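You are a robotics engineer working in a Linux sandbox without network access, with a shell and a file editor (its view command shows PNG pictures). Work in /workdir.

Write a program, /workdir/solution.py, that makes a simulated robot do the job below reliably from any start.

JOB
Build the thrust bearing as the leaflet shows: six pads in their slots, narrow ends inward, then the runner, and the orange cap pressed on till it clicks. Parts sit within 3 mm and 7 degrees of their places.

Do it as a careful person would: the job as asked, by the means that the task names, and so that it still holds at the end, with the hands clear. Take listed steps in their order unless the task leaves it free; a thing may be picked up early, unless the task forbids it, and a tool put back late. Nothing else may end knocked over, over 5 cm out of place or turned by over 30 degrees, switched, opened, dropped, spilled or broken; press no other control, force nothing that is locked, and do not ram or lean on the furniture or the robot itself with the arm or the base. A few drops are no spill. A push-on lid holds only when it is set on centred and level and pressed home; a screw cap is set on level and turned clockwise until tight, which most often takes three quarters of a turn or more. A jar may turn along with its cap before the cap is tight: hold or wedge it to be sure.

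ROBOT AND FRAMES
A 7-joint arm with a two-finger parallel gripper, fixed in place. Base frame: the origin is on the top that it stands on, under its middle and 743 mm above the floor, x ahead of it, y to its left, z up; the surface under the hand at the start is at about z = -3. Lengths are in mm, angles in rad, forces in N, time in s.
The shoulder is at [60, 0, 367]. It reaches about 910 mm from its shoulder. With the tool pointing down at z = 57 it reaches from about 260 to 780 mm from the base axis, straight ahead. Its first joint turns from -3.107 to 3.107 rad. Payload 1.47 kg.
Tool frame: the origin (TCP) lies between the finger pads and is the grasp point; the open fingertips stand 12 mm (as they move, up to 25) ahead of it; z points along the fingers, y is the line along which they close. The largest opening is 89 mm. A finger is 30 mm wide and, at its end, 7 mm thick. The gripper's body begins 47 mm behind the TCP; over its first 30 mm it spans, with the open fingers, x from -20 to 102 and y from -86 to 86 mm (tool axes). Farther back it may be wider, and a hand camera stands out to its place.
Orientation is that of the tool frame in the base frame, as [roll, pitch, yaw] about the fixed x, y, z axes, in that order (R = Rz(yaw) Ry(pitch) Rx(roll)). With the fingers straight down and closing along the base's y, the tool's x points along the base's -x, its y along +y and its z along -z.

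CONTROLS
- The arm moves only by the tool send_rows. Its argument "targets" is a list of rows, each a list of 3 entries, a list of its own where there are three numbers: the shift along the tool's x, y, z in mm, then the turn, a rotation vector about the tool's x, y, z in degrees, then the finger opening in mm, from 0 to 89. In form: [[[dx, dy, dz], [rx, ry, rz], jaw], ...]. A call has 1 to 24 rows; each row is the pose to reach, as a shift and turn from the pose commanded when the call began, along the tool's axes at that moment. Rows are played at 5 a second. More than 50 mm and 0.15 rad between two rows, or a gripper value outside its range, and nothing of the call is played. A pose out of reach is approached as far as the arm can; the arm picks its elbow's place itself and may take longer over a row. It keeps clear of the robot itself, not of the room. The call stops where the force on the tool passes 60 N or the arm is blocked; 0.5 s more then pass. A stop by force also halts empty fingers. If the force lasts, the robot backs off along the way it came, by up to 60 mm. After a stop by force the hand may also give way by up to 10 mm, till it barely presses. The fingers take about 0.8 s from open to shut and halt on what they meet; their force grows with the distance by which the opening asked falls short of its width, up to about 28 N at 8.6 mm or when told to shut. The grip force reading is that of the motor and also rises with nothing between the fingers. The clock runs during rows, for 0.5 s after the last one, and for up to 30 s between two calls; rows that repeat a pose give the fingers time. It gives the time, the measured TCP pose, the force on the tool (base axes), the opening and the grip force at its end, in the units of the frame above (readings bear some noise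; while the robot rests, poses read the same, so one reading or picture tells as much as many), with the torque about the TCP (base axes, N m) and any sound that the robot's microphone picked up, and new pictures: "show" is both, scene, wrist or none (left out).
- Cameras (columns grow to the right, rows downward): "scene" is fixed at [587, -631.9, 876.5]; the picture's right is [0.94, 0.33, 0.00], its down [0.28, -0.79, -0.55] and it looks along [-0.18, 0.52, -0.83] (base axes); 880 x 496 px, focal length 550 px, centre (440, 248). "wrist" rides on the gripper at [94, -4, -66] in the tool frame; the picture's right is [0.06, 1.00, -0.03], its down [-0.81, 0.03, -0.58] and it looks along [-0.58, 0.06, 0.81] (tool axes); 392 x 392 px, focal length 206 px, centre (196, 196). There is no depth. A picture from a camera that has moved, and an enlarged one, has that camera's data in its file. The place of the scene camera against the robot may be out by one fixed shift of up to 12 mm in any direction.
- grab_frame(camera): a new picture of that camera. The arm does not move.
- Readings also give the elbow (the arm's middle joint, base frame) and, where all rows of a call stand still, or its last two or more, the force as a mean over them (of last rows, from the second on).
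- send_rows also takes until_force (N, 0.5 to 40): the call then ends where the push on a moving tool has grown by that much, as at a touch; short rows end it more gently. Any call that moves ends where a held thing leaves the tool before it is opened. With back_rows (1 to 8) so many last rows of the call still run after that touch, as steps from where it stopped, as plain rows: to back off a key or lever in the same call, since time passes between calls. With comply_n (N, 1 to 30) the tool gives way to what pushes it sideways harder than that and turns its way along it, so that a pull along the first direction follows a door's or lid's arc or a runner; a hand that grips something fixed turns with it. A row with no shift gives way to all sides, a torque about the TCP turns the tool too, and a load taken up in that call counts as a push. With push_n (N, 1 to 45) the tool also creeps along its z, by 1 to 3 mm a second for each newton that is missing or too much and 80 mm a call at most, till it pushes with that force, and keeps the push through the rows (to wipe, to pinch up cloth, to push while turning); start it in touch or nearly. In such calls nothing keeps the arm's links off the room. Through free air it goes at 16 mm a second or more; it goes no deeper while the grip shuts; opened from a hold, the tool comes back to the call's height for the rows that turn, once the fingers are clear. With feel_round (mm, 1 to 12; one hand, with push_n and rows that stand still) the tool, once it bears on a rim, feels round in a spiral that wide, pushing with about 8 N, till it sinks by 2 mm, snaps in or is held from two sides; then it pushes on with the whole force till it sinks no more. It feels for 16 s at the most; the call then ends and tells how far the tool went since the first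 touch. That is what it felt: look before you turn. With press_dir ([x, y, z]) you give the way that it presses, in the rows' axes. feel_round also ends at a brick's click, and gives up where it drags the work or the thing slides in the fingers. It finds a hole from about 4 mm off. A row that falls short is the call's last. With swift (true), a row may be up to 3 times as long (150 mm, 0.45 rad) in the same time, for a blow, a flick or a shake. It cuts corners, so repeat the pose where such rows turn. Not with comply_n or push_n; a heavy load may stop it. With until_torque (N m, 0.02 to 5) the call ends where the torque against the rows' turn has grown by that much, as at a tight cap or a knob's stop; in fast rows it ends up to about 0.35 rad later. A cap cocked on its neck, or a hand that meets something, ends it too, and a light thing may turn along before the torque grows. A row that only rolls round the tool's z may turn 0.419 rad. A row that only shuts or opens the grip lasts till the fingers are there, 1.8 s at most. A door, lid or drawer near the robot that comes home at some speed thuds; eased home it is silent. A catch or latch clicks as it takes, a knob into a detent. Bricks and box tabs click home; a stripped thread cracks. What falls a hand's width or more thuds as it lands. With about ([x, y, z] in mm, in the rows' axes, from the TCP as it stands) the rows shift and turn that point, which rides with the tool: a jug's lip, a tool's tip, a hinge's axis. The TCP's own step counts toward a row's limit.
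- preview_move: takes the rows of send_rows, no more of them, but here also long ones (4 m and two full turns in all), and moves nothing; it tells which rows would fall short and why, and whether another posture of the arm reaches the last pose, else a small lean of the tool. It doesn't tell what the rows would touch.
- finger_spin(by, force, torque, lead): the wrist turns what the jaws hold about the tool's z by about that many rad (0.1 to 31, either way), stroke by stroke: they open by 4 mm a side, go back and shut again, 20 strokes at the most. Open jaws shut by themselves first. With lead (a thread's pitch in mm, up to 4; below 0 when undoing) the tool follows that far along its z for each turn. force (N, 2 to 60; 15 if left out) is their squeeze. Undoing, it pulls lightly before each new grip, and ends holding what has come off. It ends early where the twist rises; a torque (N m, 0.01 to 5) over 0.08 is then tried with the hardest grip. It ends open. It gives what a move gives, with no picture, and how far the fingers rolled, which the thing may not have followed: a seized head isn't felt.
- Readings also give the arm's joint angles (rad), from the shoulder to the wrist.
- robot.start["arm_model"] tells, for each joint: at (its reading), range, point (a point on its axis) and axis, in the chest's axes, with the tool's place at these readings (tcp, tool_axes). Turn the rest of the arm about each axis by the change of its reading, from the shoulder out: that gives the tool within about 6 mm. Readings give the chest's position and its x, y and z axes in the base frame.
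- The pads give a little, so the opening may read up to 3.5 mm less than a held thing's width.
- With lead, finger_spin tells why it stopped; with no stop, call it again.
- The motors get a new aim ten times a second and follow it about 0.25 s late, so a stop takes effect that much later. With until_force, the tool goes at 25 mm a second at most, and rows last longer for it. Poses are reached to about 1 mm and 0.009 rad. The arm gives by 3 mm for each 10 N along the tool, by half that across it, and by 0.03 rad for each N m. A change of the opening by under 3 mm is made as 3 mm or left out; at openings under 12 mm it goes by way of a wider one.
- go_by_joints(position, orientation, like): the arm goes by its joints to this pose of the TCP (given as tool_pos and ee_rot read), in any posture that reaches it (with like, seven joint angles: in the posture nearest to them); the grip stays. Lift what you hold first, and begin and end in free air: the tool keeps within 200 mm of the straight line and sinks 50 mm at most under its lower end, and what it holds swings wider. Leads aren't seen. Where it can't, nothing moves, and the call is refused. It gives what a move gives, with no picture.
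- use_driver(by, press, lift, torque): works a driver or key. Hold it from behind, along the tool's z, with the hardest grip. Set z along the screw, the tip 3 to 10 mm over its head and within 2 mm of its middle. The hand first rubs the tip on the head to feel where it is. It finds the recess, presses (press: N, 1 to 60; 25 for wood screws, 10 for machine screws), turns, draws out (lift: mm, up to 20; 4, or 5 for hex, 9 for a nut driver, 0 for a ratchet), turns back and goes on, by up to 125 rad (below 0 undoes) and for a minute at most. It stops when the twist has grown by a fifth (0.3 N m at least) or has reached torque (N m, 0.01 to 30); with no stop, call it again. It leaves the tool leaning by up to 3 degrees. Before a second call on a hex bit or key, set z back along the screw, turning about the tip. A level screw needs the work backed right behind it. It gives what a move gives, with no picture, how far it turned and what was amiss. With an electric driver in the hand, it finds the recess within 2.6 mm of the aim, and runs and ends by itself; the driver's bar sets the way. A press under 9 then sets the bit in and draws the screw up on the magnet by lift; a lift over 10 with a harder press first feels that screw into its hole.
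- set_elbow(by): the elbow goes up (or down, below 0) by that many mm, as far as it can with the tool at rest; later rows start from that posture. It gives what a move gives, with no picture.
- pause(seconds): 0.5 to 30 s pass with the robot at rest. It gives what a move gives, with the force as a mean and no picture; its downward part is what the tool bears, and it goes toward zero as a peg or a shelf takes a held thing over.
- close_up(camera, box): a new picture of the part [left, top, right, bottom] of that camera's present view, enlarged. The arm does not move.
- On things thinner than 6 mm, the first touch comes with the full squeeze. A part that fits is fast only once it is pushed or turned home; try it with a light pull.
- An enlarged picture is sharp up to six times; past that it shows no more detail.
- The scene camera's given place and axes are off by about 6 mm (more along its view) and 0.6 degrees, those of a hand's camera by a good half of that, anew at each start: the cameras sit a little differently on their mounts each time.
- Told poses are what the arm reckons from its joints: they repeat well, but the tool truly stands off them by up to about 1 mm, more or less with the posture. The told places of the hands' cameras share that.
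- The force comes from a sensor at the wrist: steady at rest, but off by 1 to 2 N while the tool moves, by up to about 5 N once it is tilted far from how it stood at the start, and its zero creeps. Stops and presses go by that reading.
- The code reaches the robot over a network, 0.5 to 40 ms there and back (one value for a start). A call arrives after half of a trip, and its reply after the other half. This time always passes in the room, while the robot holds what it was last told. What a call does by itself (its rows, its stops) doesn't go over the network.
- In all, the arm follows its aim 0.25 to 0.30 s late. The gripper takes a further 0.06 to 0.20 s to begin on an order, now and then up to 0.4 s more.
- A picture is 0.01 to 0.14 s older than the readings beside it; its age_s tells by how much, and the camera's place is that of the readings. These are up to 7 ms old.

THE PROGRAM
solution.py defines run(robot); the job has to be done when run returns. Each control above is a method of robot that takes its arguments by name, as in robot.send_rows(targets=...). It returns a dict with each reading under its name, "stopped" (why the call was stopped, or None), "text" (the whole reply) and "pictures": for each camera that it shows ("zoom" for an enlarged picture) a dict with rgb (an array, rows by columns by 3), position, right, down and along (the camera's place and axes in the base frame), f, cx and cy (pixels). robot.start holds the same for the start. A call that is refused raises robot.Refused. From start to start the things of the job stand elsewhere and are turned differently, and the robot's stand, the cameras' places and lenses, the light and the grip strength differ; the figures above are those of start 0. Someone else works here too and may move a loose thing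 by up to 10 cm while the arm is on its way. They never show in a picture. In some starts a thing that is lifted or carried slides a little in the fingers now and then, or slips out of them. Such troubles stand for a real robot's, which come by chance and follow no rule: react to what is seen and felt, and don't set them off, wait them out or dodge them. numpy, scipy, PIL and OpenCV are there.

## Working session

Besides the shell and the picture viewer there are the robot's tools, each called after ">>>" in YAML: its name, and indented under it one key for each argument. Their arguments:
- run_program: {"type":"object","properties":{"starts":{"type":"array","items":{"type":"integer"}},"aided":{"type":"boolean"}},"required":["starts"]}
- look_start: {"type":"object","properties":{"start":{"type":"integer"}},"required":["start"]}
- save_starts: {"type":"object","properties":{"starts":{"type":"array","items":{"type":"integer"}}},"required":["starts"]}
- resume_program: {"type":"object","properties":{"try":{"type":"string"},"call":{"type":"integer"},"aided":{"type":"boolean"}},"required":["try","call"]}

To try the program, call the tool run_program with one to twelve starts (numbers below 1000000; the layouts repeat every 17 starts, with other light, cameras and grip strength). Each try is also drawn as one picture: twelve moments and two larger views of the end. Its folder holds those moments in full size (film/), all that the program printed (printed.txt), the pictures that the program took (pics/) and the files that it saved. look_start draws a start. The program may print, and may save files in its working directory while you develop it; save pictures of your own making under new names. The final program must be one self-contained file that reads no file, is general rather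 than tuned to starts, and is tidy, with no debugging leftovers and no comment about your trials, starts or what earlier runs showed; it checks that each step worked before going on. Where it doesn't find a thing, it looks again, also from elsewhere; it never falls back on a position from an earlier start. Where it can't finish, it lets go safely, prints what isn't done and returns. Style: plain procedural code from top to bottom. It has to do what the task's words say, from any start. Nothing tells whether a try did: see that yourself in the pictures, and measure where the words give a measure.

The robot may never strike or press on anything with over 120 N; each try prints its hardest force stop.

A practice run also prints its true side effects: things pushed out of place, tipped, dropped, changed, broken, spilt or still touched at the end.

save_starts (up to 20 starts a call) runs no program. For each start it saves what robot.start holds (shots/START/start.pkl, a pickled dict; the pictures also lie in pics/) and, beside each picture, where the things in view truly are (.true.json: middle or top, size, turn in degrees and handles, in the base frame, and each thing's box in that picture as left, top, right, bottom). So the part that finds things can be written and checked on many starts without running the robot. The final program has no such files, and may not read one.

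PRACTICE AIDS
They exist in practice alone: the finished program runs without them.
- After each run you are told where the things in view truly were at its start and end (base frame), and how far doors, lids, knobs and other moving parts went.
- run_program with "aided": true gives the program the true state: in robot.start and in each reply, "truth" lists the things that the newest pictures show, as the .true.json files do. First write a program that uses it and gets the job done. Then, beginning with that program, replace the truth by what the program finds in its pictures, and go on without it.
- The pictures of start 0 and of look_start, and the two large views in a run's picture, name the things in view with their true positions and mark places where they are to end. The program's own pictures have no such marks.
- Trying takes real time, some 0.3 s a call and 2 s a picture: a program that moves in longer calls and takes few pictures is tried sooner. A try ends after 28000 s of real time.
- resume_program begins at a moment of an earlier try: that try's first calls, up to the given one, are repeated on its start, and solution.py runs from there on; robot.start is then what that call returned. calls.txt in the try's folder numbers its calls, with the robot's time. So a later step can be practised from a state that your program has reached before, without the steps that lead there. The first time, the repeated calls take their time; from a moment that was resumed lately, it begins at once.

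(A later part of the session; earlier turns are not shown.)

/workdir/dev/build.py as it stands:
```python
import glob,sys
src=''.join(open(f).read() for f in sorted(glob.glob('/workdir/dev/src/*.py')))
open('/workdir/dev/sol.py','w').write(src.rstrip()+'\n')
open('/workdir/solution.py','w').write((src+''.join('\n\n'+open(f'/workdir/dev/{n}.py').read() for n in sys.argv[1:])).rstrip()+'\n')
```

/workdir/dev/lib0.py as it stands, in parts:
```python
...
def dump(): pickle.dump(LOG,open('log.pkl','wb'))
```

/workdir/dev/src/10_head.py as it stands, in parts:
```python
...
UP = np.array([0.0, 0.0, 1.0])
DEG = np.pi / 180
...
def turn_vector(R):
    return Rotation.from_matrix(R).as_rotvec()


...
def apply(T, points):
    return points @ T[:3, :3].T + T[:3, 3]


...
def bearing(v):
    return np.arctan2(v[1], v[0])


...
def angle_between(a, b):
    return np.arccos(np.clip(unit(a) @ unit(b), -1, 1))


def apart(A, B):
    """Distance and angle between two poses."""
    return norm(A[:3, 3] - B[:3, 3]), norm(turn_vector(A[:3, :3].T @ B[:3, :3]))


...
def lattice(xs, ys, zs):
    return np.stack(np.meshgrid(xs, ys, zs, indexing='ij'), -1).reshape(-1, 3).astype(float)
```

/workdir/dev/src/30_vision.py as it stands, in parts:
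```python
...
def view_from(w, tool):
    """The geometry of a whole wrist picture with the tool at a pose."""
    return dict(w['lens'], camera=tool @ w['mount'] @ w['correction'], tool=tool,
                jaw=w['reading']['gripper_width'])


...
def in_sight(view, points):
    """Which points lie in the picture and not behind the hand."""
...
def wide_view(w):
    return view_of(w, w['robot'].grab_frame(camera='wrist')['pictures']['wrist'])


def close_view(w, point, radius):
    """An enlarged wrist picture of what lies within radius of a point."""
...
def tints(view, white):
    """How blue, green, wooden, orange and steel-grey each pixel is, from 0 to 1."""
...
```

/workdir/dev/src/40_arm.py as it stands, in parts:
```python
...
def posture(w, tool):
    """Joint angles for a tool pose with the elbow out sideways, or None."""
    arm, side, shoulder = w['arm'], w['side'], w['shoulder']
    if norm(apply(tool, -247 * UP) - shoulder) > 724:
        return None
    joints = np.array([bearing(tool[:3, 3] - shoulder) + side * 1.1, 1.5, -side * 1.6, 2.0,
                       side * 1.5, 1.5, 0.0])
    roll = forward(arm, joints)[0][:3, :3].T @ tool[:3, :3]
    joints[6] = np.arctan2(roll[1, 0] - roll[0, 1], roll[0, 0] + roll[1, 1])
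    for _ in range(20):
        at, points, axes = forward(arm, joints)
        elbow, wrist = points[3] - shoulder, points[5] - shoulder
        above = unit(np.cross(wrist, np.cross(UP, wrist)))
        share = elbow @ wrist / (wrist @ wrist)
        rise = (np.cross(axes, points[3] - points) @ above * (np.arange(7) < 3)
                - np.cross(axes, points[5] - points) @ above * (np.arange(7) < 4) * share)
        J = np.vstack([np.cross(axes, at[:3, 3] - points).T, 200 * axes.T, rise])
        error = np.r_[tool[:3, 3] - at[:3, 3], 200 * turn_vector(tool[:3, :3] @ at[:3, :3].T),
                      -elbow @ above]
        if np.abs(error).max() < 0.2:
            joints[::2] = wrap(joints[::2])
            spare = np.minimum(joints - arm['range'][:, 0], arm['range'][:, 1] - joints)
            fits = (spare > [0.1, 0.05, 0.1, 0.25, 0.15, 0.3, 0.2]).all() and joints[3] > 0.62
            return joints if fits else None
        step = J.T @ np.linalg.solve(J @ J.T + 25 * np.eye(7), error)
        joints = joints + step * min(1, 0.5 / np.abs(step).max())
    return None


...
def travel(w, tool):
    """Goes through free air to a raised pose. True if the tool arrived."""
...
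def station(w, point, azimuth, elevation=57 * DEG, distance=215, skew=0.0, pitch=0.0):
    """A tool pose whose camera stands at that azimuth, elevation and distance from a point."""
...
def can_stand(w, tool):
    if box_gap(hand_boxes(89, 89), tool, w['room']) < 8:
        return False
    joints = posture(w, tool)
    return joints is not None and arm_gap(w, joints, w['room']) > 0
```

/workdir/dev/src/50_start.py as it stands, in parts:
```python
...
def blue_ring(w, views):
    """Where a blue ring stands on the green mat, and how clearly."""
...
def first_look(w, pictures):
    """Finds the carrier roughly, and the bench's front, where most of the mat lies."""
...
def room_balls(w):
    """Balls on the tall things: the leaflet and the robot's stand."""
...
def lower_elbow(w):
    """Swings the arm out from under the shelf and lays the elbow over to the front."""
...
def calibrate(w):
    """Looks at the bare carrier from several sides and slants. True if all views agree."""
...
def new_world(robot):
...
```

View /workdir/start0/pics/000_scene.png

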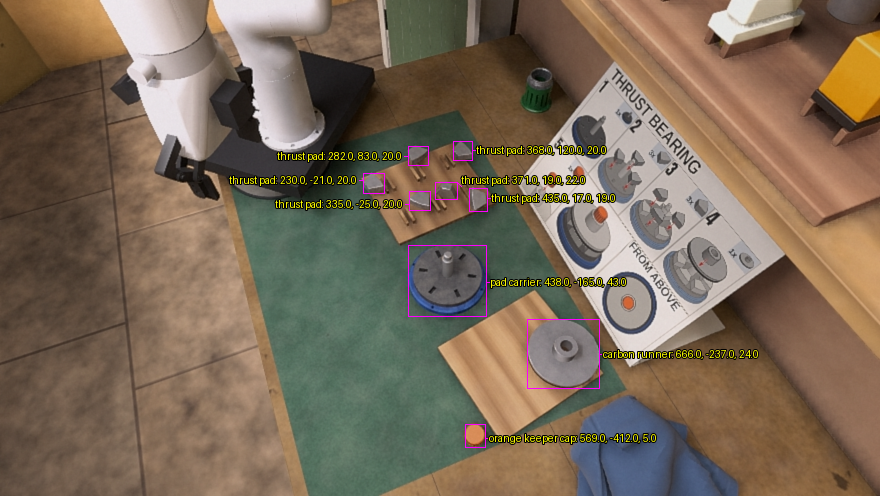

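View /workdir/runs/010_start8/film.png

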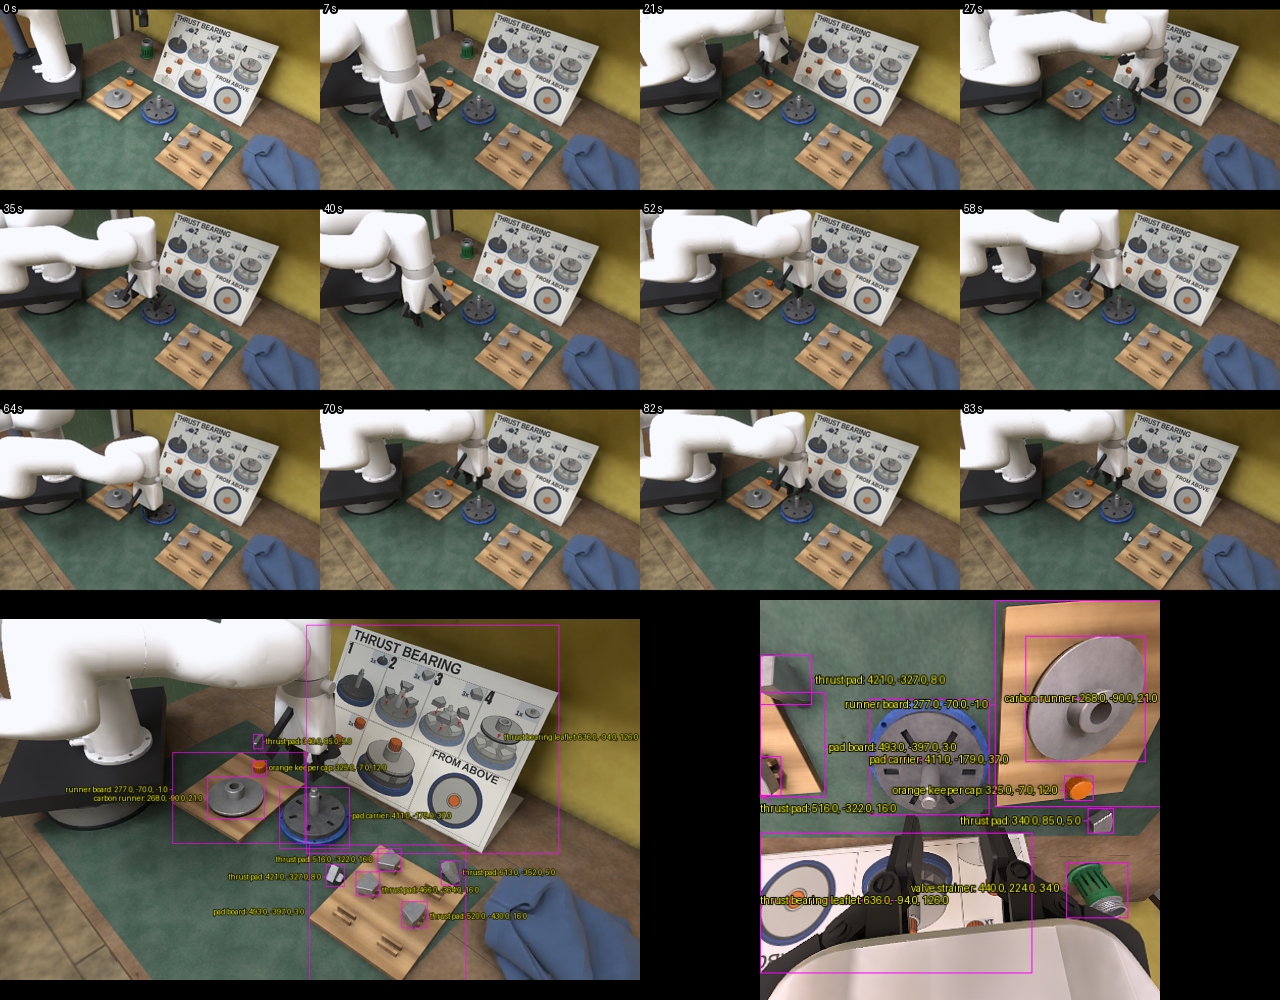

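```bash
cd /workdir; cat shots/8/pics/000_scene.true.json | head -c 3500; ls runs/010_start8/pics | head -80
```

```text
{"time_s": 0.0, "things": [{"name": "pad carrier", "centre": [417.0, -188.0, 37.0], "size": [134.0, 134.0, 88.0], "yaw": 125.0, "tilt": 0, "foot_top_z": [-7.0, 81.0], "box": [389, 235, 486, 319]}, {"name": "thrust pad", "centre": [613.0, -352.0, 5.0], "size": [28.0, 42.0, 23.0], "yaw": -11.0, "tilt": 46, "foot_top_z": [-13.0, 23.0], "box": [606, 332, 632, 365]}, {"name": "thrust pad", "centre": [520.0, -430.0, 16.0], "size": [28.0, 42.0, 23.0], "yaw": -51.0, "tilt": 0, "foot_top_z": [4.0, 28.0], "box": [552, 388, 587, 424]}, {"name": "thrust pad", "centre": [340.0, 85.0, 5.0], "size": [28.0, 42.0, 23.0], "yaw": 151.0, "tilt": 0, "foot_top_z": [-7.0, 17.0], "box": [348, 158, 370, 178]}, {"name": "thrust pad", "centre": [516.0, -322.0, 16.0], "size": [28.0, 42.0, 23.0], "yaw": 129.0, "tilt": 0, "foot_top_z": [4.0, 28.0], "box": [519, 315, 551, 346]}, {"name": "thrust pad", "centre": [466.0, -364.0, 16.0], "size": [28.0, 42.0, 23.0], "yaw": 129.0, "tilt": 0, "foot_top_z": [4.0, 28.0], "box": [489, 347, 521, 380]}, {"name": "thrust pad", "centre": [421.0, -327.0, 8.0], "size": [28.0, 42.0, 23.0], "yaw": 44.0, "tilt": 90, "foot_top_z": [-17.0, 32.0], "box": [448, 337, 473, 367]}, {"name": "carbon runner", "centre": [268.0, -90.0, 21.0], "size": [112.0, 112.0, 33.0], "yaw": 33.0, "tilt": 0, "foot_top_z": [4.0, 37.0], "box": [285, 217, 363, 274]}, {"name": "orange keeper cap", "centre": [325.0, -7.0, 12.0], "size": [28.0, 28.0, 16.0], "yaw": 77.0, "tilt": 0, "foot_top_z": [4.0, 20.0], "box": [347, 194, 366, 213]}, {"name": "runner board", "centre": [277.0, -70.0, -1.0], "size": [184.0, 199.0, 11.0], "yaw": 132.0, "tilt": 0, "foot_top_z": [-7.0, 4.0], "box":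 [237, 183, 419, 308]}, {"name": "thrust bearing leaflet", "centre": [636.0, -94.0, 126.0], "size": [420.0, 193.0, 265.0], "yaw": -51.0, "tilt": 0, "foot_top_z": [-7.0, 259.0], "box": [421, 8, 768, 322]}, {"name": "valve strainer", "centre": [440.0, 224.0, 34.0], "size": [76.0, 76.0, 82.0], "yaw": -14.0, "tilt": 0, "foot_top_z": [-7.0, 75.0], "box": [385, 79, 426, 137]}]}000_scene.json
000_scene.png
000_wrist.json
000_wrist.png
005_zoom.json
005_zoom.png
007_zoom.json
007_zoom.png
010_zoom.json
010_zoom.png
012_zoom.json
012_zoom.png
017_zoom.json
017_zoom.png
021_zoom.json
021_zoom.png
024_zoom.json
024_zoom.png
027_zoom.json
027_zoom.png
028_zoom.json
028_zoom.png
031_zoom.json
031_zoom.png
032_zoom.json
032_zoom.png
034_zoom.json
034_zoom.png
035_zoom.json
035_zoom.png
037_zoom.json
037_zoom.png
039_zoom.json
039_zoom.png
```

```bash
cd /workdir/dev; cat > src/60_survey.py <<'EOF'
# ---------------------------------------------------------------- finding things

def overview(w, swerve):
    """Whole pictures from above the row of boards; swerve turns the hand to other places."""
    views, along = [], np.cross(UP, w['front'])
    for offset in (-250, -130, 0, 130, 250):
        point = w['carrier'][:3, 3] + offset * along
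        for change, ahead in itertools.product((0, 30, -30, 60, -60, 90, -90), (0, 70, 140)):
            tool = station(w, point + ahead * w['front'], bearing(w['front']) + swerve + change * DEG,
                           85 * DEG, 315, pitch=30 * DEG)
            if can_stand(w, tool) and travel(w, tool):
                views.append(wide_view(w))
                views[-1]['tints'] = tints(views[-1], w['white'])
                break
    return views


def examine(w, spots, radii, count=3):
    """For each spot, enlarged pictures from well different directions."""
    views = [[] for _ in spots]

    def novelty(k, tool):
        """How far a view of spot k from this tool pose would be from those at hand."""
        view = view_from(w, tool)
        ray = view['camera'][:3, 3] - spots[k]
        rim = spots[k] + lattice([-0.5, 0.5], [-0.5, 0.5], [0]) * radii[k]
        if norm(ray) > 330 or ray[2] < 0.55 * norm(ray) or not in_sight(view, rim).all():
            return 0
        return min([angle_between(ray, old['camera'][:3, 3] - spots[k]) for old in views[k]] + [1])

    for k, spot in enumerate(spots):
        tools = [station(w, spot, bearing(w['front']) + a * DEG) for a in range(0, 360, 20)]
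        tools = [tool for tool in tools if can_stand(w, tool)] if len(views[k]) < count else []
        while len(views[k]) < count and tools:
            tools.sort(key=lambda tool: min(novelty(k, tool), 0.6) - 0.02 * apart(tool, w['tool'])[1])
            tool = tools.pop()
            if novelty(k, tool) > 0.15 and travel(w, tool):
                for j in range(len(spots)):
                    if j == k or (len(views[j]) < count and novelty(j, tool) > 0.45):
                        views[j].append(close_view(w, spots[j], radii[j]))
    return views


EOF
python3 - <<'EOF'
import re
p='/workdir/dev/src/40_arm.py'; s=open(p).read()
s=s.replace("""    if norm(apply(tool, -247 * UP) - shoulder) > 724:
        return None
""","""    stretch = apply(tool, -247 * UP) - shoulder
    if norm(stretch) > 724 or stretch[2] > 115:
        return None
""")
open(p,'w').write(s)
EOF
cat > dbg.py <<'EOF'
import pickle, time
def slim(v):
    if isinstance(v, dict): return {k: slim(x) for k, x in v.items() if k not in ('robot','tints','level','open','grain','pictures','maps')}
    if isinstance(v, list): return [slim(x) for x in v]
    return v
class Spy:
    def __init__(s, robot):
        s.r=robot; s.start=robot.start; s.Refused=robot.Refused; s.truth=[]; s.n=0; s.take(robot.start)
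    def take(s, rep):
        for t in rep.get('truth') or []:
            s.truth=[o for o in s.truth if not (o['name']==t['name'] and (o['name']!='thrust pad' or norm(np.subtract(o['centre'],t['centre']))<8))]+[t]
        s.last=rep.get('truth')
    def __getattr__(s, name):
        def call(**kw):
            s.n+=1
            try: rep=getattr(s.r,name)(**kw)
            except s.r.Refused as e:
                print('REFUSED',s.n,name,np.round(kw.get('position',0)),str(e)[:70]); raise
            if rep.get('stopped') and 'as was asked' not in rep['stopped']: print('STOP',s.n,name,rep['stopped'][:70],rep.get('tool_pos'))
            s.take(rep); return rep
        return call
EOF
cat > col1.py <<'EOF'
def run(robot):
    robot=Spy(robot); log={}
    w=new_world(robot)
    first_look(w, robot.start['pictures']); w['room']=room_balls(w)
    ok=lower_elbow(w)
    for change in (0,20,-20,40,-40,60,-60):
        tool=station(w,w['carrier'][:3,3],bearing(w['front'])+change*DEG,70*DEG,300,pitch=15*DEG)
        if can_stand(w,tool) and travel(w,tool): break
    v=wide_view(w); v['tints']=tints(v,w['white']); c,s=blue_ring(w,[v]); log['first']=v
    w['carrier'][:2,3]=c[:2]
    t=time.process_time(); ok2=calibrate(w)
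    print(ok,round(s,2),ok2,'corr',w['correction'][:3,3].round(1),(turn_vector(w['correction'][:3,:3])/DEG).round(2),'car',w['carrier'][:3,3].round(1),'scale',round(w['scale'],3),'floor',round(w['floor'],1),'white',w['white'].round(2),'cpu',round(time.process_time()-t,1),w['reading']['clock'])
    log['over']=overview(w,0)
    print(len(log['over']),w['reading']['clock'])
    parts=[t for t in robot.truth if t['name'] in('thrust pad','carbon runner','orange keeper cap')]
    along=np.cross(UP,w['front']); parts.sort(key=lambda t:-along@t['centre'])
    rng=np.random.default_rng(0)
    spots=[np.array(t['centre'])+rng.normal(0,4,3) for t in parts]
    log['views']=examine(w,spots,[75 if 'runner' in t['name'] else 42 for t in parts])
    print([len(v) for v in log['views']],w['reading']['clock'])
    log.update(parts=parts,spots=spots,truth=robot.truth,w=w)
    pickle.dump(slim(log),open('log.pkl','wb'))
EOF
python3 build.py dbg col1
```

```text
(no output)
```

>>> run_program:
  starts: [0,5]
  aided: true

```text
start 0: the program ran to its end; ended at 93 s after 70 calls; force stops 0; side effects: none; picture: runs/011_start0/film.png
truly, at the start (base frame, mm): pad carrier middle [438.0, -165.0, 43.0], turned -48.0 degrees; thrust pad middle [230.0, -21.0, 20.0], turned 58.0 degrees; thrust pad middle [282.0, 83.0, 20.0], turned -27.0 degrees; thrust pad middle [368.0, 120.0, 20.0], turned 53.0 degrees; thrust pad middle [335.0, -25.0, 20.0], turned -95.0 degrees; thrust pad middle [435.0, 17.0, 19.0], turned -142.0 degrees; thrust pad middle [371.0, 19.0, 22.0], turned -88.0 degrees; carbon runner middle [666.0, -237.0, 24.0], turned -110.0 degrees; orange keeper cap middle [569.0, -412.0, 5.0], turned 135.0 degrees
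truly, at the end (base frame, mm): pad carrier middle [438.0, -165.0, 43.0], turned -48.0 degrees; thrust pad middle [230.0, -21.0, 20.0], turned 58.0 degrees; thrust pad middle [282.0, 83.0, 20.0], turned -27.0 degrees; thrust pad middle [368.0, 120.0, 20.0], turned 53.0 degrees; thrust pad middle [335.0, -25.0, 20.0], turned -95.0 degrees; thrust pad middle [435.0, 17.0, 19.0], turned -142.0 degrees; thrust pad middle [371.0, 19.0, 22.0], turned -88.0 degrees; carbon runner middle [666.0, -237.0, 24.0], turned -110.0 degrees; orange keeper cap middle [569.0, -412.0, 5.0], turned 135.0 degrees; pad board middle [333.0, 16.0, 7.0], turned -43.0 degrees; valve strainer middle [473.0, 347.0, 36.0], turned -31.0 degrees; thrust bearing leaflet middle [710.0, 2.0, 129.0], turned -49.0 degrees
True 0.14 True corr [ 0.  -0.4  2.5] [-0.04  0.09  0.08] car [ 437.5 -165.8   26.5] scale 1.049 floor -3.2 white [0.08 0.   0.01] cpu 1.1 29.7
5 43.2
[3, 3, 3, 3, 3, 2, 3, 3] 92.5

start 5: the program ran to its end; ended at 85 s after 70 calls; force stops 0; side effects: none; picture: runs/011_start5/film.png
truly, at the start (base frame, mm): pad carrier middle [514.0, -218.0, 38.0], turned 174.0 degrees; thrust pad middle [654.0, -120.0, 18.0], turned -47.0 degrees; thrust pad middle [605.0, -311.0, 8.0], turned 136.0 degrees; thrust pad middle [785.0, -216.0, 8.0], turned 165.0 degrees; thrust pad middle [751.0, -114.0, 8.0], turned 78.0 degrees; thrust pad middle [635.0, -208.0, 19.0], turned -163.0 degrees; thrust pad middle [695.0, -268.0, 18.0], turned 5.0 degrees; carbon runner middle [306.0, -295.0, 23.0], turned -170.0 degrees; orange keeper cap middle [419.0, -303.0, 15.0], turned -150.0 degrees; runner board middle [326.0, -245.0, 2.0], turned -172.0 degrees
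truly, at the end (base frame, mm): pad carrier middle [514.0, -218.0, 38.0], turned 174.0 degrees; thrust pad middle [654.0, -120.0, 18.0], turned -47.0 degrees; thrust pad middle [605.0, -311.0, 8.0], turned 136.0 degrees; thrust pad middle [785.0, -216.0, 8.0], turned 165.0 degrees; thrust pad middle [751.0, -114.0, 8.0], turned 78.0 degrees; thrust pad middle [635.0, -208.0, 19.0], turned -163.0 degrees; thrust pad middle [695.0, -268.0, 18.0], turned 5.0 degrees; carbon runner middle [306.0, -295.0, 23.0], turned -170.0 degrees; pad board middle [673.0, -197.0, 7.0], turned -163.0 degrees; valve strainer middle [828.0, -466.0, 34.0], turned -151.0 degrees; thrust bearing leaflet middle [508.0, -464.0, 130.0], turned -176.0 degrees
True 0.1 True corr [ 0.1 -0.3 -8. ] [ 0.38 -0.45 -0.07] car [ 514.7 -216.7   23.4] scale 0.927 floor -2.9 white [ 0.02  0.   -0.09] cpu 1.0 29.4
5 44.5
[3, 3, 3, 3, 3, 3, 3, 3] 85.2
```

>>> run_program:
  starts: [1,2,3,4,6,7,9,10,11,12,13,14]
  aided: true

```text
start 1: the program ran to its end; ended at 74 s after 64 calls; force stops 0; side effects: none; picture: runs/012_start1/film.png
truly, at the start (base frame, mm): pad carrier middle [461.0, -267.0, 33.0], turned -55.0 degrees; thrust pad middle [474.0, -380.0, 12.0], turned 57.0 degrees; thrust pad middle [344.0, -5.0, 2.0], turned 61.0 degrees; thrust pad middle [610.0, -401.0, 12.0], turned 93.0 degrees; thrust pad middle [511.0, -473.0, 12.0], turned 148.0 degrees; thrust pad middle [595.0, -457.0, 13.0], turned -68.0 degrees; thrust pad middle [314.0, -58.0, 13.0], turned -133.0 degrees; carbon runner middle [428.0, -130.0, 18.0], turned -147.0 degrees; orange keeper cap middle [295.0, -92.0, 10.0], turned 98.0 degrees; runner board middle [382.0, -107.0, -3.0],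 turned -47.0 degrees; pad board middle [580.0, -420.0, 1.0], turned -68.0 degrees; thrust bearing leaflet middle [698.0, -135.0, 125.0], turned -58.0 degrees
truly, at the end (base frame, mm): pad carrier middle [461.0, -267.0, 33.0], turned -55.0 degrees; thrust pad middle [474.0, -380.0, 12.0], turned 57.0 degrees; thrust pad middle [344.0, -5.0, 2.0], turned 61.0 degrees; thrust pad middle [610.0, -401.0, 12.0], turned 93.0 degrees; thrust pad middle [511.0, -473.0, 12.0], turned 148.0 degrees; thrust pad middle [595.0, -457.0, 13.0], turned -68.0 degrees; thrust pad middle [314.0, -58.0, 13.0], turned -133.0 degrees; carbon runner middle [428.0, -130.0, 18.0], turned -147.0 degrees; orange keeper cap middle [295.0, -92.0, 10.0], turned 98.0 degrees; runner board middle [382.0, -107.0, -3.0], turned -47.0 degrees; valve strainer middle [495.0, 169.0, 31.0], turned -46.0 degrees; thrust bearing leaflet middle [698.0, -135.0, 125.0], turned -58.0 degrees
True 0.12 True corr [-0.5 -4.  -8.2] [0.19 0.12 0.15] car [ 461.4 -266.8   17.9] scale 0.928 floor -8.4 white [-0.06  0.   -0.09] cpu 1.0 28.0
5 47.5
[3, 3, 3, 3, 3, 3, 3, 3] 73.5

start 2: the program ran to its end; ended at 87 s after 63 calls; force stops 0; side effects: none; picture: runs/012_start2/film.png
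truly, at the start (base frame, mm): pad carrier middle [452.0, 227.0, 35.0], turned 0.0 degrees; thrust pad middle [159.0, 143.0, 5.0], turned -52.0 degrees; thrust pad middle [269.0, 228.0, 12.0], turned -73.0 degrees; thrust pad middle [260.0, 137.0, 13.0], turned -130.0 degrees; thrust pad middle [203.0, 289.0, 13.0], turned 4.0 degrees; thrust pad middle [316.0, 228.0, 14.0], turned -3.0 degrees; thrust pad middle [334.0, 357.0, 2.0], turned 153.0 degrees; carbon runner middle [653.0, 238.0, 17.0], turned 85.0 degrees; orange keeper cap middle [750.0, 245.0, 4.0], turned 111.0 degrees; thrust bearing leaflet middle [415.0, 528.0, 123.0], turned -1.0 degrees; pad board middle [274.0, 230.0, 1.0], turned -3.0 degrees; valve strainer middle [142.0, 569.0, 30.0], turned -37.0 degrees
truly, at the end (base frame, mm): pad carrier middle [452.0, 227.0, 35.0], turned 0.0 degrees; thrust pad middle [159.0, 143.0, 5.0], turned -52.0 degrees; thrust pad middle [269.0, 228.0, 12.0], turned -73.0 degrees; thrust pad middle [260.0, 137.0, 13.0], turned -130.0 degrees; thrust pad middle [203.0, 289.0, 13.0], turned 4.0 degrees; thrust pad middle [316.0, 228.0, 14.0], turned -3.0 degrees; thrust pad middle [334.0, 357.0, 2.0], turned 153.0 degrees; carbon runner middle [653.0, 238.0, 17.0], turned 85.0 degrees; orange keeper cap middle [750.0, 245.0, 4.0], turned 111.0 degrees; pad board middle [274.0, 230.0, 1.0], turned -3.0 degrees; thrust bearing leaflet middle [415.0, 528.0, 123.0], turned -1.0 degrees; valve strainer middle [142.0, 569.0, 30.0], turned -37.0 degrees; runner board middle [648.0, 202.0, -4.0], turned -7.0 degrees
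True 0.17 True corr [ 1.3  4.4 -3.5] [-0.15  0.13 -0.17] car [451.7 226.4  19.4] scale 0.998 floor -9.0 white [0.01 0.   0.02] cpu 1.1 40.4
5 54.8
[3, 3, 3, 3, 3, 3, 3, 1] 87.0

start 3: the program ran to its end; ended at 77 s after 65 calls; force stops 0; side effects: none; picture: runs/012_start3/film.png
truly, at the start (base frame, mm): pad carrier middle [518.0, -59.0, 43.0], turned -37.0 degrees; thrust pad middle [356.0, 63.0, 18.0], turned -166.0 degrees; thrust pad middle [408.0, -22.0, 19.0], turned 136.0 degrees; thrust pad middle [449.0, 198.0, 11.0], turned 22.0 degrees; thrust pad middle [249.0, 36.0, 19.0], turned -55.0 degrees; thrust pad middle [446.0, 172.0, 11.0], turned 72.0 degrees; thrust pad middle [417.0, 74.0, 19.0], turned -120.0 degrees; carbon runner middle [740.0, -129.0, 24.0], turned -59.0 degrees; orange keeper cap middle [661.0, -56.0, 15.0], turned -124.0 degrees; pad board middle [378.0, 70.0, 7.0], turned -35.0 degrees; valve strainer middle [431.0, 442.0, 34.0], turned -78.0 degrees
truly, at the end (base frame, mm): pad carrier middle [518.0, -59.0, 43.0], turned -37.0 degrees; thrust pad middle [356.0, 63.0, 18.0], turned -166.0 degrees; thrust pad middle [408.0, -22.0, 19.0], turned 136.0 degrees; thrust pad middle [449.0, 198.0, 11.0], turned 22.0 degrees; thrust pad middle [249.0, 36.0, 19.0], turned -55.0 degrees; thrust pad middle [446.0, 172.0, 11.0], turned 72.0 degrees; thrust pad middle [417.0, 74.0, 19.0], turned -120.0 degrees; carbon runner middle [740.0, -129.0, 24.0], turned -59.0 degrees; orange keeper cap middle [661.0, -56.0, 15.0], turned -124.0 degrees; pad board middle [378.0, 70.0, 7.0], turned -35.0 degrees; valve strainer middle [431.0, 442.0, 34.0], turned -78.0 degrees; thrust bearing leaflet middle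 [752.0, 130.0, 129.0], turned -32.0 degrees; runner board middle [677.0, -134.0, 1.0], turned -29.0 degrees
True 0.18 True corr [-3.  -1.2 -7.4] [ 0.26 -0.15 -0.01] car [518.4 -59.9  25.3] scale 1.059 floor -4.7 white [-0.02  0.   -0.07] cpu 1.1 26.7
5 45.4
[3, 3, 3, 3, 3, 3, 3, 2] 77.2

start 4: the program ran to its end; ended at 62 s after 63 calls; force stops 0; side effects: none; picture: runs/012_start4/film.png
truly, at the start (base frame, mm): pad carrier middle [355.0, -410.0, 33.0], turned 99.0 degrees; thrust pad middle [641.0, -359.0, 13.0], turned 17.0 degrees; thrust pad middle [595.0, -370.0, 15.0], turned 81.0 degrees; thrust pad middle [589.0, -496.0, 13.0], turned -78.0 degrees; thrust pad middle [500.0, -349.0, 13.0], turned -49.0 degrees; thrust pad middle [512.0, -382.0, 14.0], turned 161.0 degrees; thrust pad middle [466.0, -423.0, 13.0], turned 148.0 degrees; carbon runner middle [152.0, -383.0, 19.0], turned 172.0 degrees; orange keeper cap middle [217.0, -251.0, 11.0], turned -6.0 degrees; pad board middle [548.0, -394.0, 2.0], turned 161.0 degrees
truly, at the end (base frame, mm): pad carrier middle [355.0, -410.0, 33.0], turned 99.0 degrees; thrust pad middle [641.0, -359.0, 13.0], turned 17.0 degrees; thrust pad middle [595.0, -370.0, 15.0], turned 81.0 degrees; thrust pad middle [589.0, -496.0, 13.0], turned -78.0 degrees; thrust pad middle [500.0, -349.0, 13.0], turned -49.0 degrees; thrust pad middle [512.0, -382.0, 14.0], turned 161.0 degrees; thrust pad middle [466.0, -423.0, 13.0], turned 148.0 degrees; carbon runner middle [152.0, -383.0, 19.0], turned 172.0 degrees; orange keeper cap middle [217.0, -251.0, 11.0], turned -6.0 degrees; pad board middle [548.0, -394.0, 2.0], turned 161.0 degrees; valve strainer middle [719.0, -764.0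, 33.0], turned 136.0 degrees; thrust bearing leaflet middle [267.0, -614.0, 125.0], turned 171.0 degrees
True 0.15 True corr [-0.  -3.8  5.7] [-0.36 -0.24  0.04] car [ 354.8 -410.1   19. ] scale 0.92 floor -7.1 white [0.05 0.   0.05] cpu 1.1 28.7
5 42.6
[3, 3, 3, 3, 3, 3, 3, 3] 62.3

start 6: the program ran to its end; ended at 73 s after 64 calls; force stops 0; side effects: none; picture: runs/012_start6/film.png
truly, at the start (base frame, mm): pad carrier middle [382.0, -339.0, 39.0], turned -172.0 degrees; thrust pad middle [575.0, -270.0, 17.0], turned 82.0 degrees; thrust pad middle [619.0, -405.0, 17.0], turned 83.0 degrees; thrust pad middle [639.0, -289.0, 16.0], turned 41.0 degrees; thrust pad middle [584.0, -349.0, 17.0], turned 120.0 degrees; thrust pad middle [538.0, -351.0, 18.0], turned -18.0 degrees; thrust pad middle [478.0, -373.0, 11.0], turned -122.0 degrees; carbon runner middle [186.0, -295.0, 22.0], turned 64.0 degrees; orange keeper cap middle [216.0, -206.0, 14.0], turned 50.0 degrees; pad board middle [576.0, -364.0, 6.0], turned 162.0 degrees
truly, at the end (base frame, mm): pad carrier middle [382.0, -339.0, 39.0], turned -172.0 degrees; thrust pad middle [575.0, -270.0, 17.0], turned 82.0 degrees; thrust pad middle [619.0, -405.0, 17.0], turned 83.0 degrees; thrust pad middle [639.0, -289.0, 16.0], turned 41.0 degrees; thrust pad middle [584.0, -349.0, 17.0], turned 120.0 degrees; thrust pad middle [538.0, -351.0, 18.0], turned -18.0 degrees; thrust pad middle [478.0, -373.0, 11.0], turned -122.0 degrees; orange keeper cap middle [216.0, -206.0, 14.0], turned 50.0 degrees; pad board middle [576.0, -364.0, 6.0], turned 162.0 degrees; valve strainer middle [701.0, -620.0, 35.0], turned -164.0 degrees; thrust bearing leaflet middle [270.0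, -525.0, 129.0], turned 170.0 degrees
True 0.17 True corr [-1.1 -3.9 -0.9] [-0.26  0.16 -0.01] car [ 382.2 -338.3   23.2] scale 0.948 floor -3.7 white [-0.03  0.   -0.04] cpu 1.0 27.6
5 41.9
[3, 3, 3, 3, 3, 3, 3, 3] 72.5

start 7: the program ran to its end; ended at 74 s after 64 calls; force stops 0; side effects: none; picture: runs/012_start7/film.png
truly, at the start (base frame, mm): pad carrier middle [525.0, -39.0, 37.0], turned -23.0 degrees; thrust pad middle [722.0, -155.0, 17.0], turned 146.0 degrees; thrust pad middle [719.0, -209.0, 16.0], turned 172.0 degrees; thrust pad middle [694.0, -260.0, 16.0], turned -139.0 degrees; thrust pad middle [681.0, -88.0, 16.0], turned 37.0 degrees; thrust pad middle [621.0, -161.0, 17.0], turned 146.0 degrees; thrust pad middle [650.0, -144.0, 16.0], turned -157.0 degrees; carbon runner middle [343.0, -15.0, 22.0], turned 72.0 degrees; orange keeper cap middle [772.0, -201.0, 3.0], turned 35.0 degrees; runner board middle [355.0, 20.0, 1.0], turned 150.0 degrees; pad board middle [654.0, -183.0, 5.0], turned 146.0 degrees
truly, at the end (base frame, mm): pad carrier middle [525.0, -39.0, 37.0], turned -23.0 degrees; thrust pad middle [681.0, -88.0, 16.0], turned 37.0 degrees; carbon runner middle [343.0, -15.0, 22.0], turned 72.0 degrees; runner board middle [355.0, 20.0, 1.0], turned 150.0 degrees; valve strainer middle [402.0, 277.0, 35.0], turned -17.0 degrees; thrust bearing leaflet middle [679.0, 104.0, 128.0], turned -36.0 degrees; pad board middle [654.0, -183.0, 5.0], turned 146.0 degrees
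True 0.05 True corr [-0.2 -0.4  1.1] [-0.01  0.   -0.27] car [524.8 -39.2  22.4] scale 0.944 floor -4.4 white [ 0.01  0.   -0.11] cpu 1.0 29.1
5 47.9
[3, 3, 3, 3, 3, 3, 3, 3] 74.1

start 9: the program ran to its end; ended at 80 s after 66 calls; force stops 0; side effects: none; picture: runs/012_start9/film.png
truly, at the start (base frame, mm): pad carrier middle [484.0, -295.0, 38.0], turned 165.0 degrees; thrust pad middle [759.0, -171.0, 8.0], turned 4.0 degrees; thrust pad middle [617.0, -368.0, 17.0], turned 173.0 degrees; thrust pad middle [705.0, -370.0, 17.0], turned 62.0 degrees; thrust pad middle [729.0, -251.0, 17.0], turned -167.0 degrees; thrust pad middle [640.0, -289.0, 18.0], turned -174.0 degrees; thrust pad middle [666.0, -308.0, 17.0], turned 6.0 degrees; carbon runner middle [271.0, -282.0, 23.0], turned -64.0 degrees; orange keeper cap middle [252.0, -143.0, 15.0], turned -133.0 degrees; runner board middle [285.0, -232.0, 2.0], turned 173.0 degrees; pad board middle [679.0, -285.0, 6.0], turned -174.0 degrees
truly, at the end (base frame, mm): pad carrier middle [484.0, -295.0, 38.0], turned 165.0 degrees; thrust pad middle [759.0, -171.0, 8.0], turned 4.0 degrees; thrust pad middle [617.0, -368.0, 17.0], turned 173.0 degrees; thrust pad middle [705.0, -370.0, 17.0], turned 62.0 degrees; thrust pad middle [729.0, -251.0, 17.0], turned -167.0 degrees; thrust pad middle [640.0, -289.0, 18.0], turned -174.0 degrees; thrust pad middle [666.0, -308.0, 17.0], turned 6.0 degrees; carbon runner middle [271.0, -282.0, 23.0], turned -64.0 degrees; pad board middle [679.0, -285.0, 6.0], turned -174.0 degrees; valve strainer middle [722.0, -580.0, 38.0], turned -112.0 degrees
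True 0.22 True corr [-5.4 -2.1 -0.6] [-0.04  0.21 -0.45] car [ 484.8 -294.5   22.5] scale 0.916 floor -3.5 white [0.01 0.   0.01] cpu 1.0 30.1
5 44.0
[3, 3, 3, 3, 3, 3, 3, 3] 80.2

start 10: the program ran to its end; ended at 83 s after 63 calls; force stops 0; side effects: none; picture: runs/012_start10/film.png
truly, at the start (base frame, mm): pad carrier middle [500.0, 140.0, 40.0], turned -10.0 degrees; thrust pad middle [252.0, 97.0, 18.0], turned -12.0 degrees; thrust pad middle [295.0, 188.0, 19.0], turned -12.0 degrees; thrust pad middle [301.0, 287.0, 18.0], turned -97.0 degrees; thrust pad middle [236.0, 231.0, 7.0], turned 7.0 degrees; thrust pad middle [378.0, 171.0, 19.0], turned -12.0 degrees; thrust pad middle [355.0, 225.0, 18.0], turned -8.0 degrees; carbon runner middle [744.0, 158.0, 23.0], turned 51.0 degrees; orange keeper cap middle [625.0, 81.0, 14.0], turned -104.0 degrees; thrust bearing leaflet middle [480.0, 428.0, 128.0], turned -13.0 degrees; pad board middle [337.0, 180.0, 6.0], turned -12.0 degrees; runner board middle [697.0, 125.0, 1.0], turned -9.0 degrees
truly, at the end (base frame, mm): pad carrier middle [500.0, 140.0, 40.0], turned -10.0 degrees; thrust pad middle [252.0, 97.0, 18.0], turned -12.0 degrees; thrust pad middle [295.0, 188.0, 19.0], turned -12.0 degrees; thrust pad middle [301.0, 287.0, 18.0], turned -97.0 degrees; thrust pad middle [236.0, 231.0, 7.0], turned 7.0 degrees; thrust pad middle [378.0, 171.0, 19.0], turned -12.0 degrees; thrust pad middle [355.0, 225.0, 18.0], turned -8.0 degrees; carbon runner middle [744.0, 158.0, 23.0], turned 51.0 degrees; orange keeper cap middle [625.0, 81.0, 14.0], turned -104.0 degrees; pad board middle [337.0, 180.0, 6.0], turned -12.0 degrees; thrust bearing leaflet middle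 [480.0, 428.0, 128.0], turned -13.0 degrees
True 0.16 True corr [-3.2 -5.  -0.7] [ 0.09 -0.35  0.1 ] car [500.9 139.3  23.9] scale 1.001 floor -4.5 white [-0.02  0.   -0.05] cpu 1.1 42.2
5 56.6
[3, 3, 3, 3, 3, 3, 3, 3] 83.1

start 11: the program ran to its end; ended at 96 s after 86 calls; force stops 0; side effects: none; picture: runs/012_start11/film.png
truly, at the start (base frame, mm): pad carrier middle [435.0, -57.0, 39.0], turned -25.0 degrees; thrust pad middle [226.0, -27.0, 9.0], turned -77.0 degrees; thrust pad middle [273.0, 44.0, 18.0], turned -171.0 degrees; thrust pad middle [330.0, 84.0, 18.0], turned -159.0 degrees; thrust pad middle [351.0, 169.0, 8.0], turned -33.0 degrees; thrust pad middle [334.0, 39.0, 19.0], turned 138.0 degrees; thrust pad middle [448.0, 72.0, 9.0], turned -115.0 degrees; carbon runner middle [648.0, -127.0, 24.0], turned -117.0 degrees; orange keeper cap middle [630.0, -273.0, 5.0], turned 35.0 degrees; runner board middle [584.0, -158.0, 3.0], turned -40.0 degrees; pad board middle [304.0, 65.0, 7.0], turned -42.0 degrees
truly, at the end (base frame, mm): pad carrier middle [393.0, -85.0, 39.0], turned -25.0 degrees; thrust pad middle [226.0, -27.0, 9.0], turned -77.0 degrees; thrust pad middle [273.0, 44.0, 18.0], turned -171.0 degrees; thrust pad middle [330.0, 84.0, 18.0], turned -159.0 degrees; thrust pad middle [351.0, 169.0, 8.0], turned -33.0 degrees; thrust pad middle [334.0, 39.0, 19.0], turned 138.0 degrees; thrust pad middle [448.0, 72.0, 9.0], turned -115.0 degrees; carbon runner middle [648.0, -127.0, 24.0], turned -117.0 degrees; orange keeper cap middle [630.0, -273.0, 5.0], turned 35.0 degrees; pad board middle [304.0, 65.0, 7.0], turned -42.0 degrees; valve strainer middle [429.0, 346.0, 35.0], turned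 8.0 degrees; thrust bearing leaflet middle [686.0, 99.0, 130.0], turned -39.0 degrees; runner board middle [584.0, -158.0, 3.0], turned -40.0 degrees
True 0.11 False corr [  4.7 -19.6  36.5] [-5.38  0.41  6.5 ] car [432.7 -54.1  40. ] scale 0.738 floor 19.1 white [0. 0. 0.] cpu 0.9 29.3
REFUSED 21 go_by_joints [171.  49. 249.] it found no way there; nothing moved
REFUSED 27 go_by_joints [130.   1. 258.] it found no way there; nothing moved
REFUSED 29 go_by_joints [160.  47. 257.] it found no way there; nothing moved
REFUSED 31 go_by_joints [180.  46. 244.] it found no way there; nothing moved
REFUSED 33 go_by_joints [137.  -2. 249.] it found no way there; nothing moved
REFUSED 35 go_by_joints [120. -40. 259.] it found no way there; nothing moved
REFUSED 37 go_by_joints [184.  40. 243.] it found no way there; nothing moved
5 58.3
[3, 3, 3, 3, 3, 2, 3, 3] 96.1

start 12: the program ran to its end; ended at 90 s after 68 calls; force stops 0; side effects: none; picture: runs/012_start12/film.png
truly, at the start (base frame, mm): pad carrier middle [446.0, 259.0, 34.0], turned 81.0 degrees; thrust pad middle [637.0, 444.0, 13.0], turned -54.0 degrees; thrust pad middle [644.0, 260.0, 13.0], turned -74.0 degrees; thrust pad middle [194.0, 401.0, 3.0], turned 55.0 degrees; thrust pad middle [604.0, 385.0, 13.0], turned -100.0 degrees; thrust pad middle [586.0, 327.0, 14.0], turned 18.0 degrees; thrust pad middle [559.0, 293.0, 13.0], turned -14.0 degrees; carbon runner middle [232.0, 254.0, 18.0], turned -178.0 degrees; orange keeper cap middle [713.0, 301.0, 9.0], turned 111.0 degrees
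truly, at the end (base frame, mm): pad carrier middle [446.0, 259.0, 34.0], turned 81.0 degrees; thrust pad middle [637.0, 444.0, 13.0], turned -54.0 degrees; thrust pad middle [644.0, 260.0, 13.0], turned -74.0 degrees; thrust pad middle [194.0, 401.0, 3.0], turned 55.0 degrees; thrust pad middle [604.0, 385.0, 13.0], turned -100.0 degrees; thrust pad middle [586.0, 327.0, 14.0], turned 18.0 degrees; thrust pad middle [559.0, 293.0, 13.0], turned -14.0 degrees; carbon runner middle [232.0, 254.0, 18.0], turned -178.0 degrees; orange keeper cap middle [713.0, 301.0, 9.0], turned 111.0 degrees; runner board middle [225.0, 283.0, -3.0], turned -173.0 degrees; thrust bearing leaflet middle [379.0, 596.0, 124.0], turned 4.0 degrees; valve strainer middle [16.0, 587.0, 29.0], turned -62.0 degrees; pad board middle [625.0, 339.0, 1.0], turned -162.0 degrees
True 0.09 True corr [-1.3  0.6 -7.9] [-0.02 -0.26 -0.05] car [445.6 259.   18.5] scale 0.974 floor -9.2 white [ 0.03  0.   -0.02] cpu 1.0 28.9
5 47.6
[3, 3, 3, 3, 3, 3, 3, 3] 90.3

start 13: the program ran to its end; ended at 84 s after 65 calls; force stops 0; side effects: none; picture: runs/012_start13/film.png
truly, at the start (base frame, mm): pad carrier middle [227.0, -436.0, 34.0], turned 40.0 degrees; thrust pad middle [460.0, -534.0, 3.0], turned -103.0 degrees; thrust pad middle [373.0, -627.0, 14.0], turned 151.0 degrees; thrust pad middle [378.0, -718.0, 7.0], turned 39.0 degrees; thrust pad middle [327.0, -570.0, 13.0], turned 109.0 degrees; thrust pad middle [303.0, -588.0, 14.0], turned 153.0 degrees; thrust pad middle [302.0, -679.0, 13.0], turned 118.0 degrees; carbon runner middle [20.0, -384.0, 18.0], turned -37.0 degrees; orange keeper cap middle [99.0, -259.0, 10.0], turned 100.0 degrees
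truly, at the end (base frame, mm): pad carrier middle [227.0, -436.0, 34.0], turned 40.0 degrees; thrust pad middle [460.0, -534.0, 3.0], turned -103.0 degrees; thrust pad middle [373.0, -627.0, 14.0], turned 151.0 degrees; thrust pad middle [378.0, -718.0, 7.0], turned 39.0 degrees; thrust pad middle [327.0, -570.0, 13.0], turned 109.0 degrees; thrust pad middle [303.0, -588.0, 14.0], turned 153.0 degrees; thrust pad middle [302.0, -679.0, 13.0], turned 118.0 degrees; orange keeper cap middle [99.0, -259.0, 10.0], turned 100.0 degrees; pad board middle [339.0, -608.0, 2.0], turned 151.0 degrees; thrust bearing leaflet middle [37.0, -713.0, 125.0], turned 139.0 degrees; valve strainer middle [255.0, -978.0, 29.0], turned 160.0 degrees
True 0.17 True corr [ 1.3  3.3 -0.4] [ 0.23  0.2  -0.22] car [ 227.1 -435.6   19. ] scale 0.946 floor -7.8 white [ 0.    0.   -0.01] cpu 1.0 28.0
5 42.2
[3, 3, 3, 3, 3, 3, 3, 3] 83.4

start 14: the program ran to its end; ended at 86 s after 68 calls; force stops 0; side effects: none; picture: runs/012_start14/film.png
truly, at the start (base frame, mm): pad carrier middle [479.0, -199.0, 33.0], turned 172.0 degrees; thrust pad middle [781.0, -115.0, 4.0], turned -170.0 degrees; thrust pad middle [734.0, -210.0, 12.0], turned 14.0 degrees; thrust pad middle [784.0, -281.0, 11.0], turned -68.0 degrees; thrust pad middle [599.0, -154.0, 11.0], turned 20.0 degrees; thrust pad middle [656.0, -230.0, 12.0], turned -166.0 degrees; thrust pad middle [660.0, -108.0, 1.0], turned 158.0 degrees; carbon runner middle [287.0, -288.0, 16.0], turned -87.0 degrees; orange keeper cap middle [265.0, -127.0, 8.0], turned 116.0 degrees; runner board middle [274.0, -222.0, -5.0], turned -162.0 degrees; thrust bearing leaflet middle [427.0, -474.0, 123.0],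 turned -174.0 degrees; pad board middle [695.0, -220.0, 0.0], turned -166.0 degrees
truly, at the end (base frame, mm): pad carrier middle [479.0, -199.0, 33.0], turned 172.0 degrees; thrust pad middle [781.0, -115.0, 4.0], turned -170.0 degrees; thrust pad middle [734.0, -210.0, 12.0], turned 14.0 degrees; thrust pad middle [784.0, -281.0, 11.0], turned -68.0 degrees; thrust pad middle [599.0, -154.0, 11.0], turned 20.0 degrees; thrust pad middle [656.0, -230.0, 12.0], turned -166.0 degrees; thrust pad middle [660.0, -108.0, 1.0], turned 158.0 degrees; carbon runner middle [287.0, -288.0, 16.0], turned -87.0 degrees; orange keeper cap middle [265.0, -127.0, 8.0], turned 116.0 degrees; valve strainer middle [798.0, -453.0, 33.0], turned 158.0 degrees; pad board middle [695.0, -220.0, 0.0], turned -166.0 degrees; thrust bearing leaflet middle [427.0, -474.0, 123.0], turned -174.0 degrees
True 0.17 True corr [-5.8  0.8  1. ] [-0.21  0.01 -0.08] car [ 479.4 -198.2   17.5] scale 0.955 floor -9.6 white [0.   0.   0.06] cpu 1.0 29.3
5 43.6
[3, 3, 3, 3, 3, 3, 3, 3] 86.3
```

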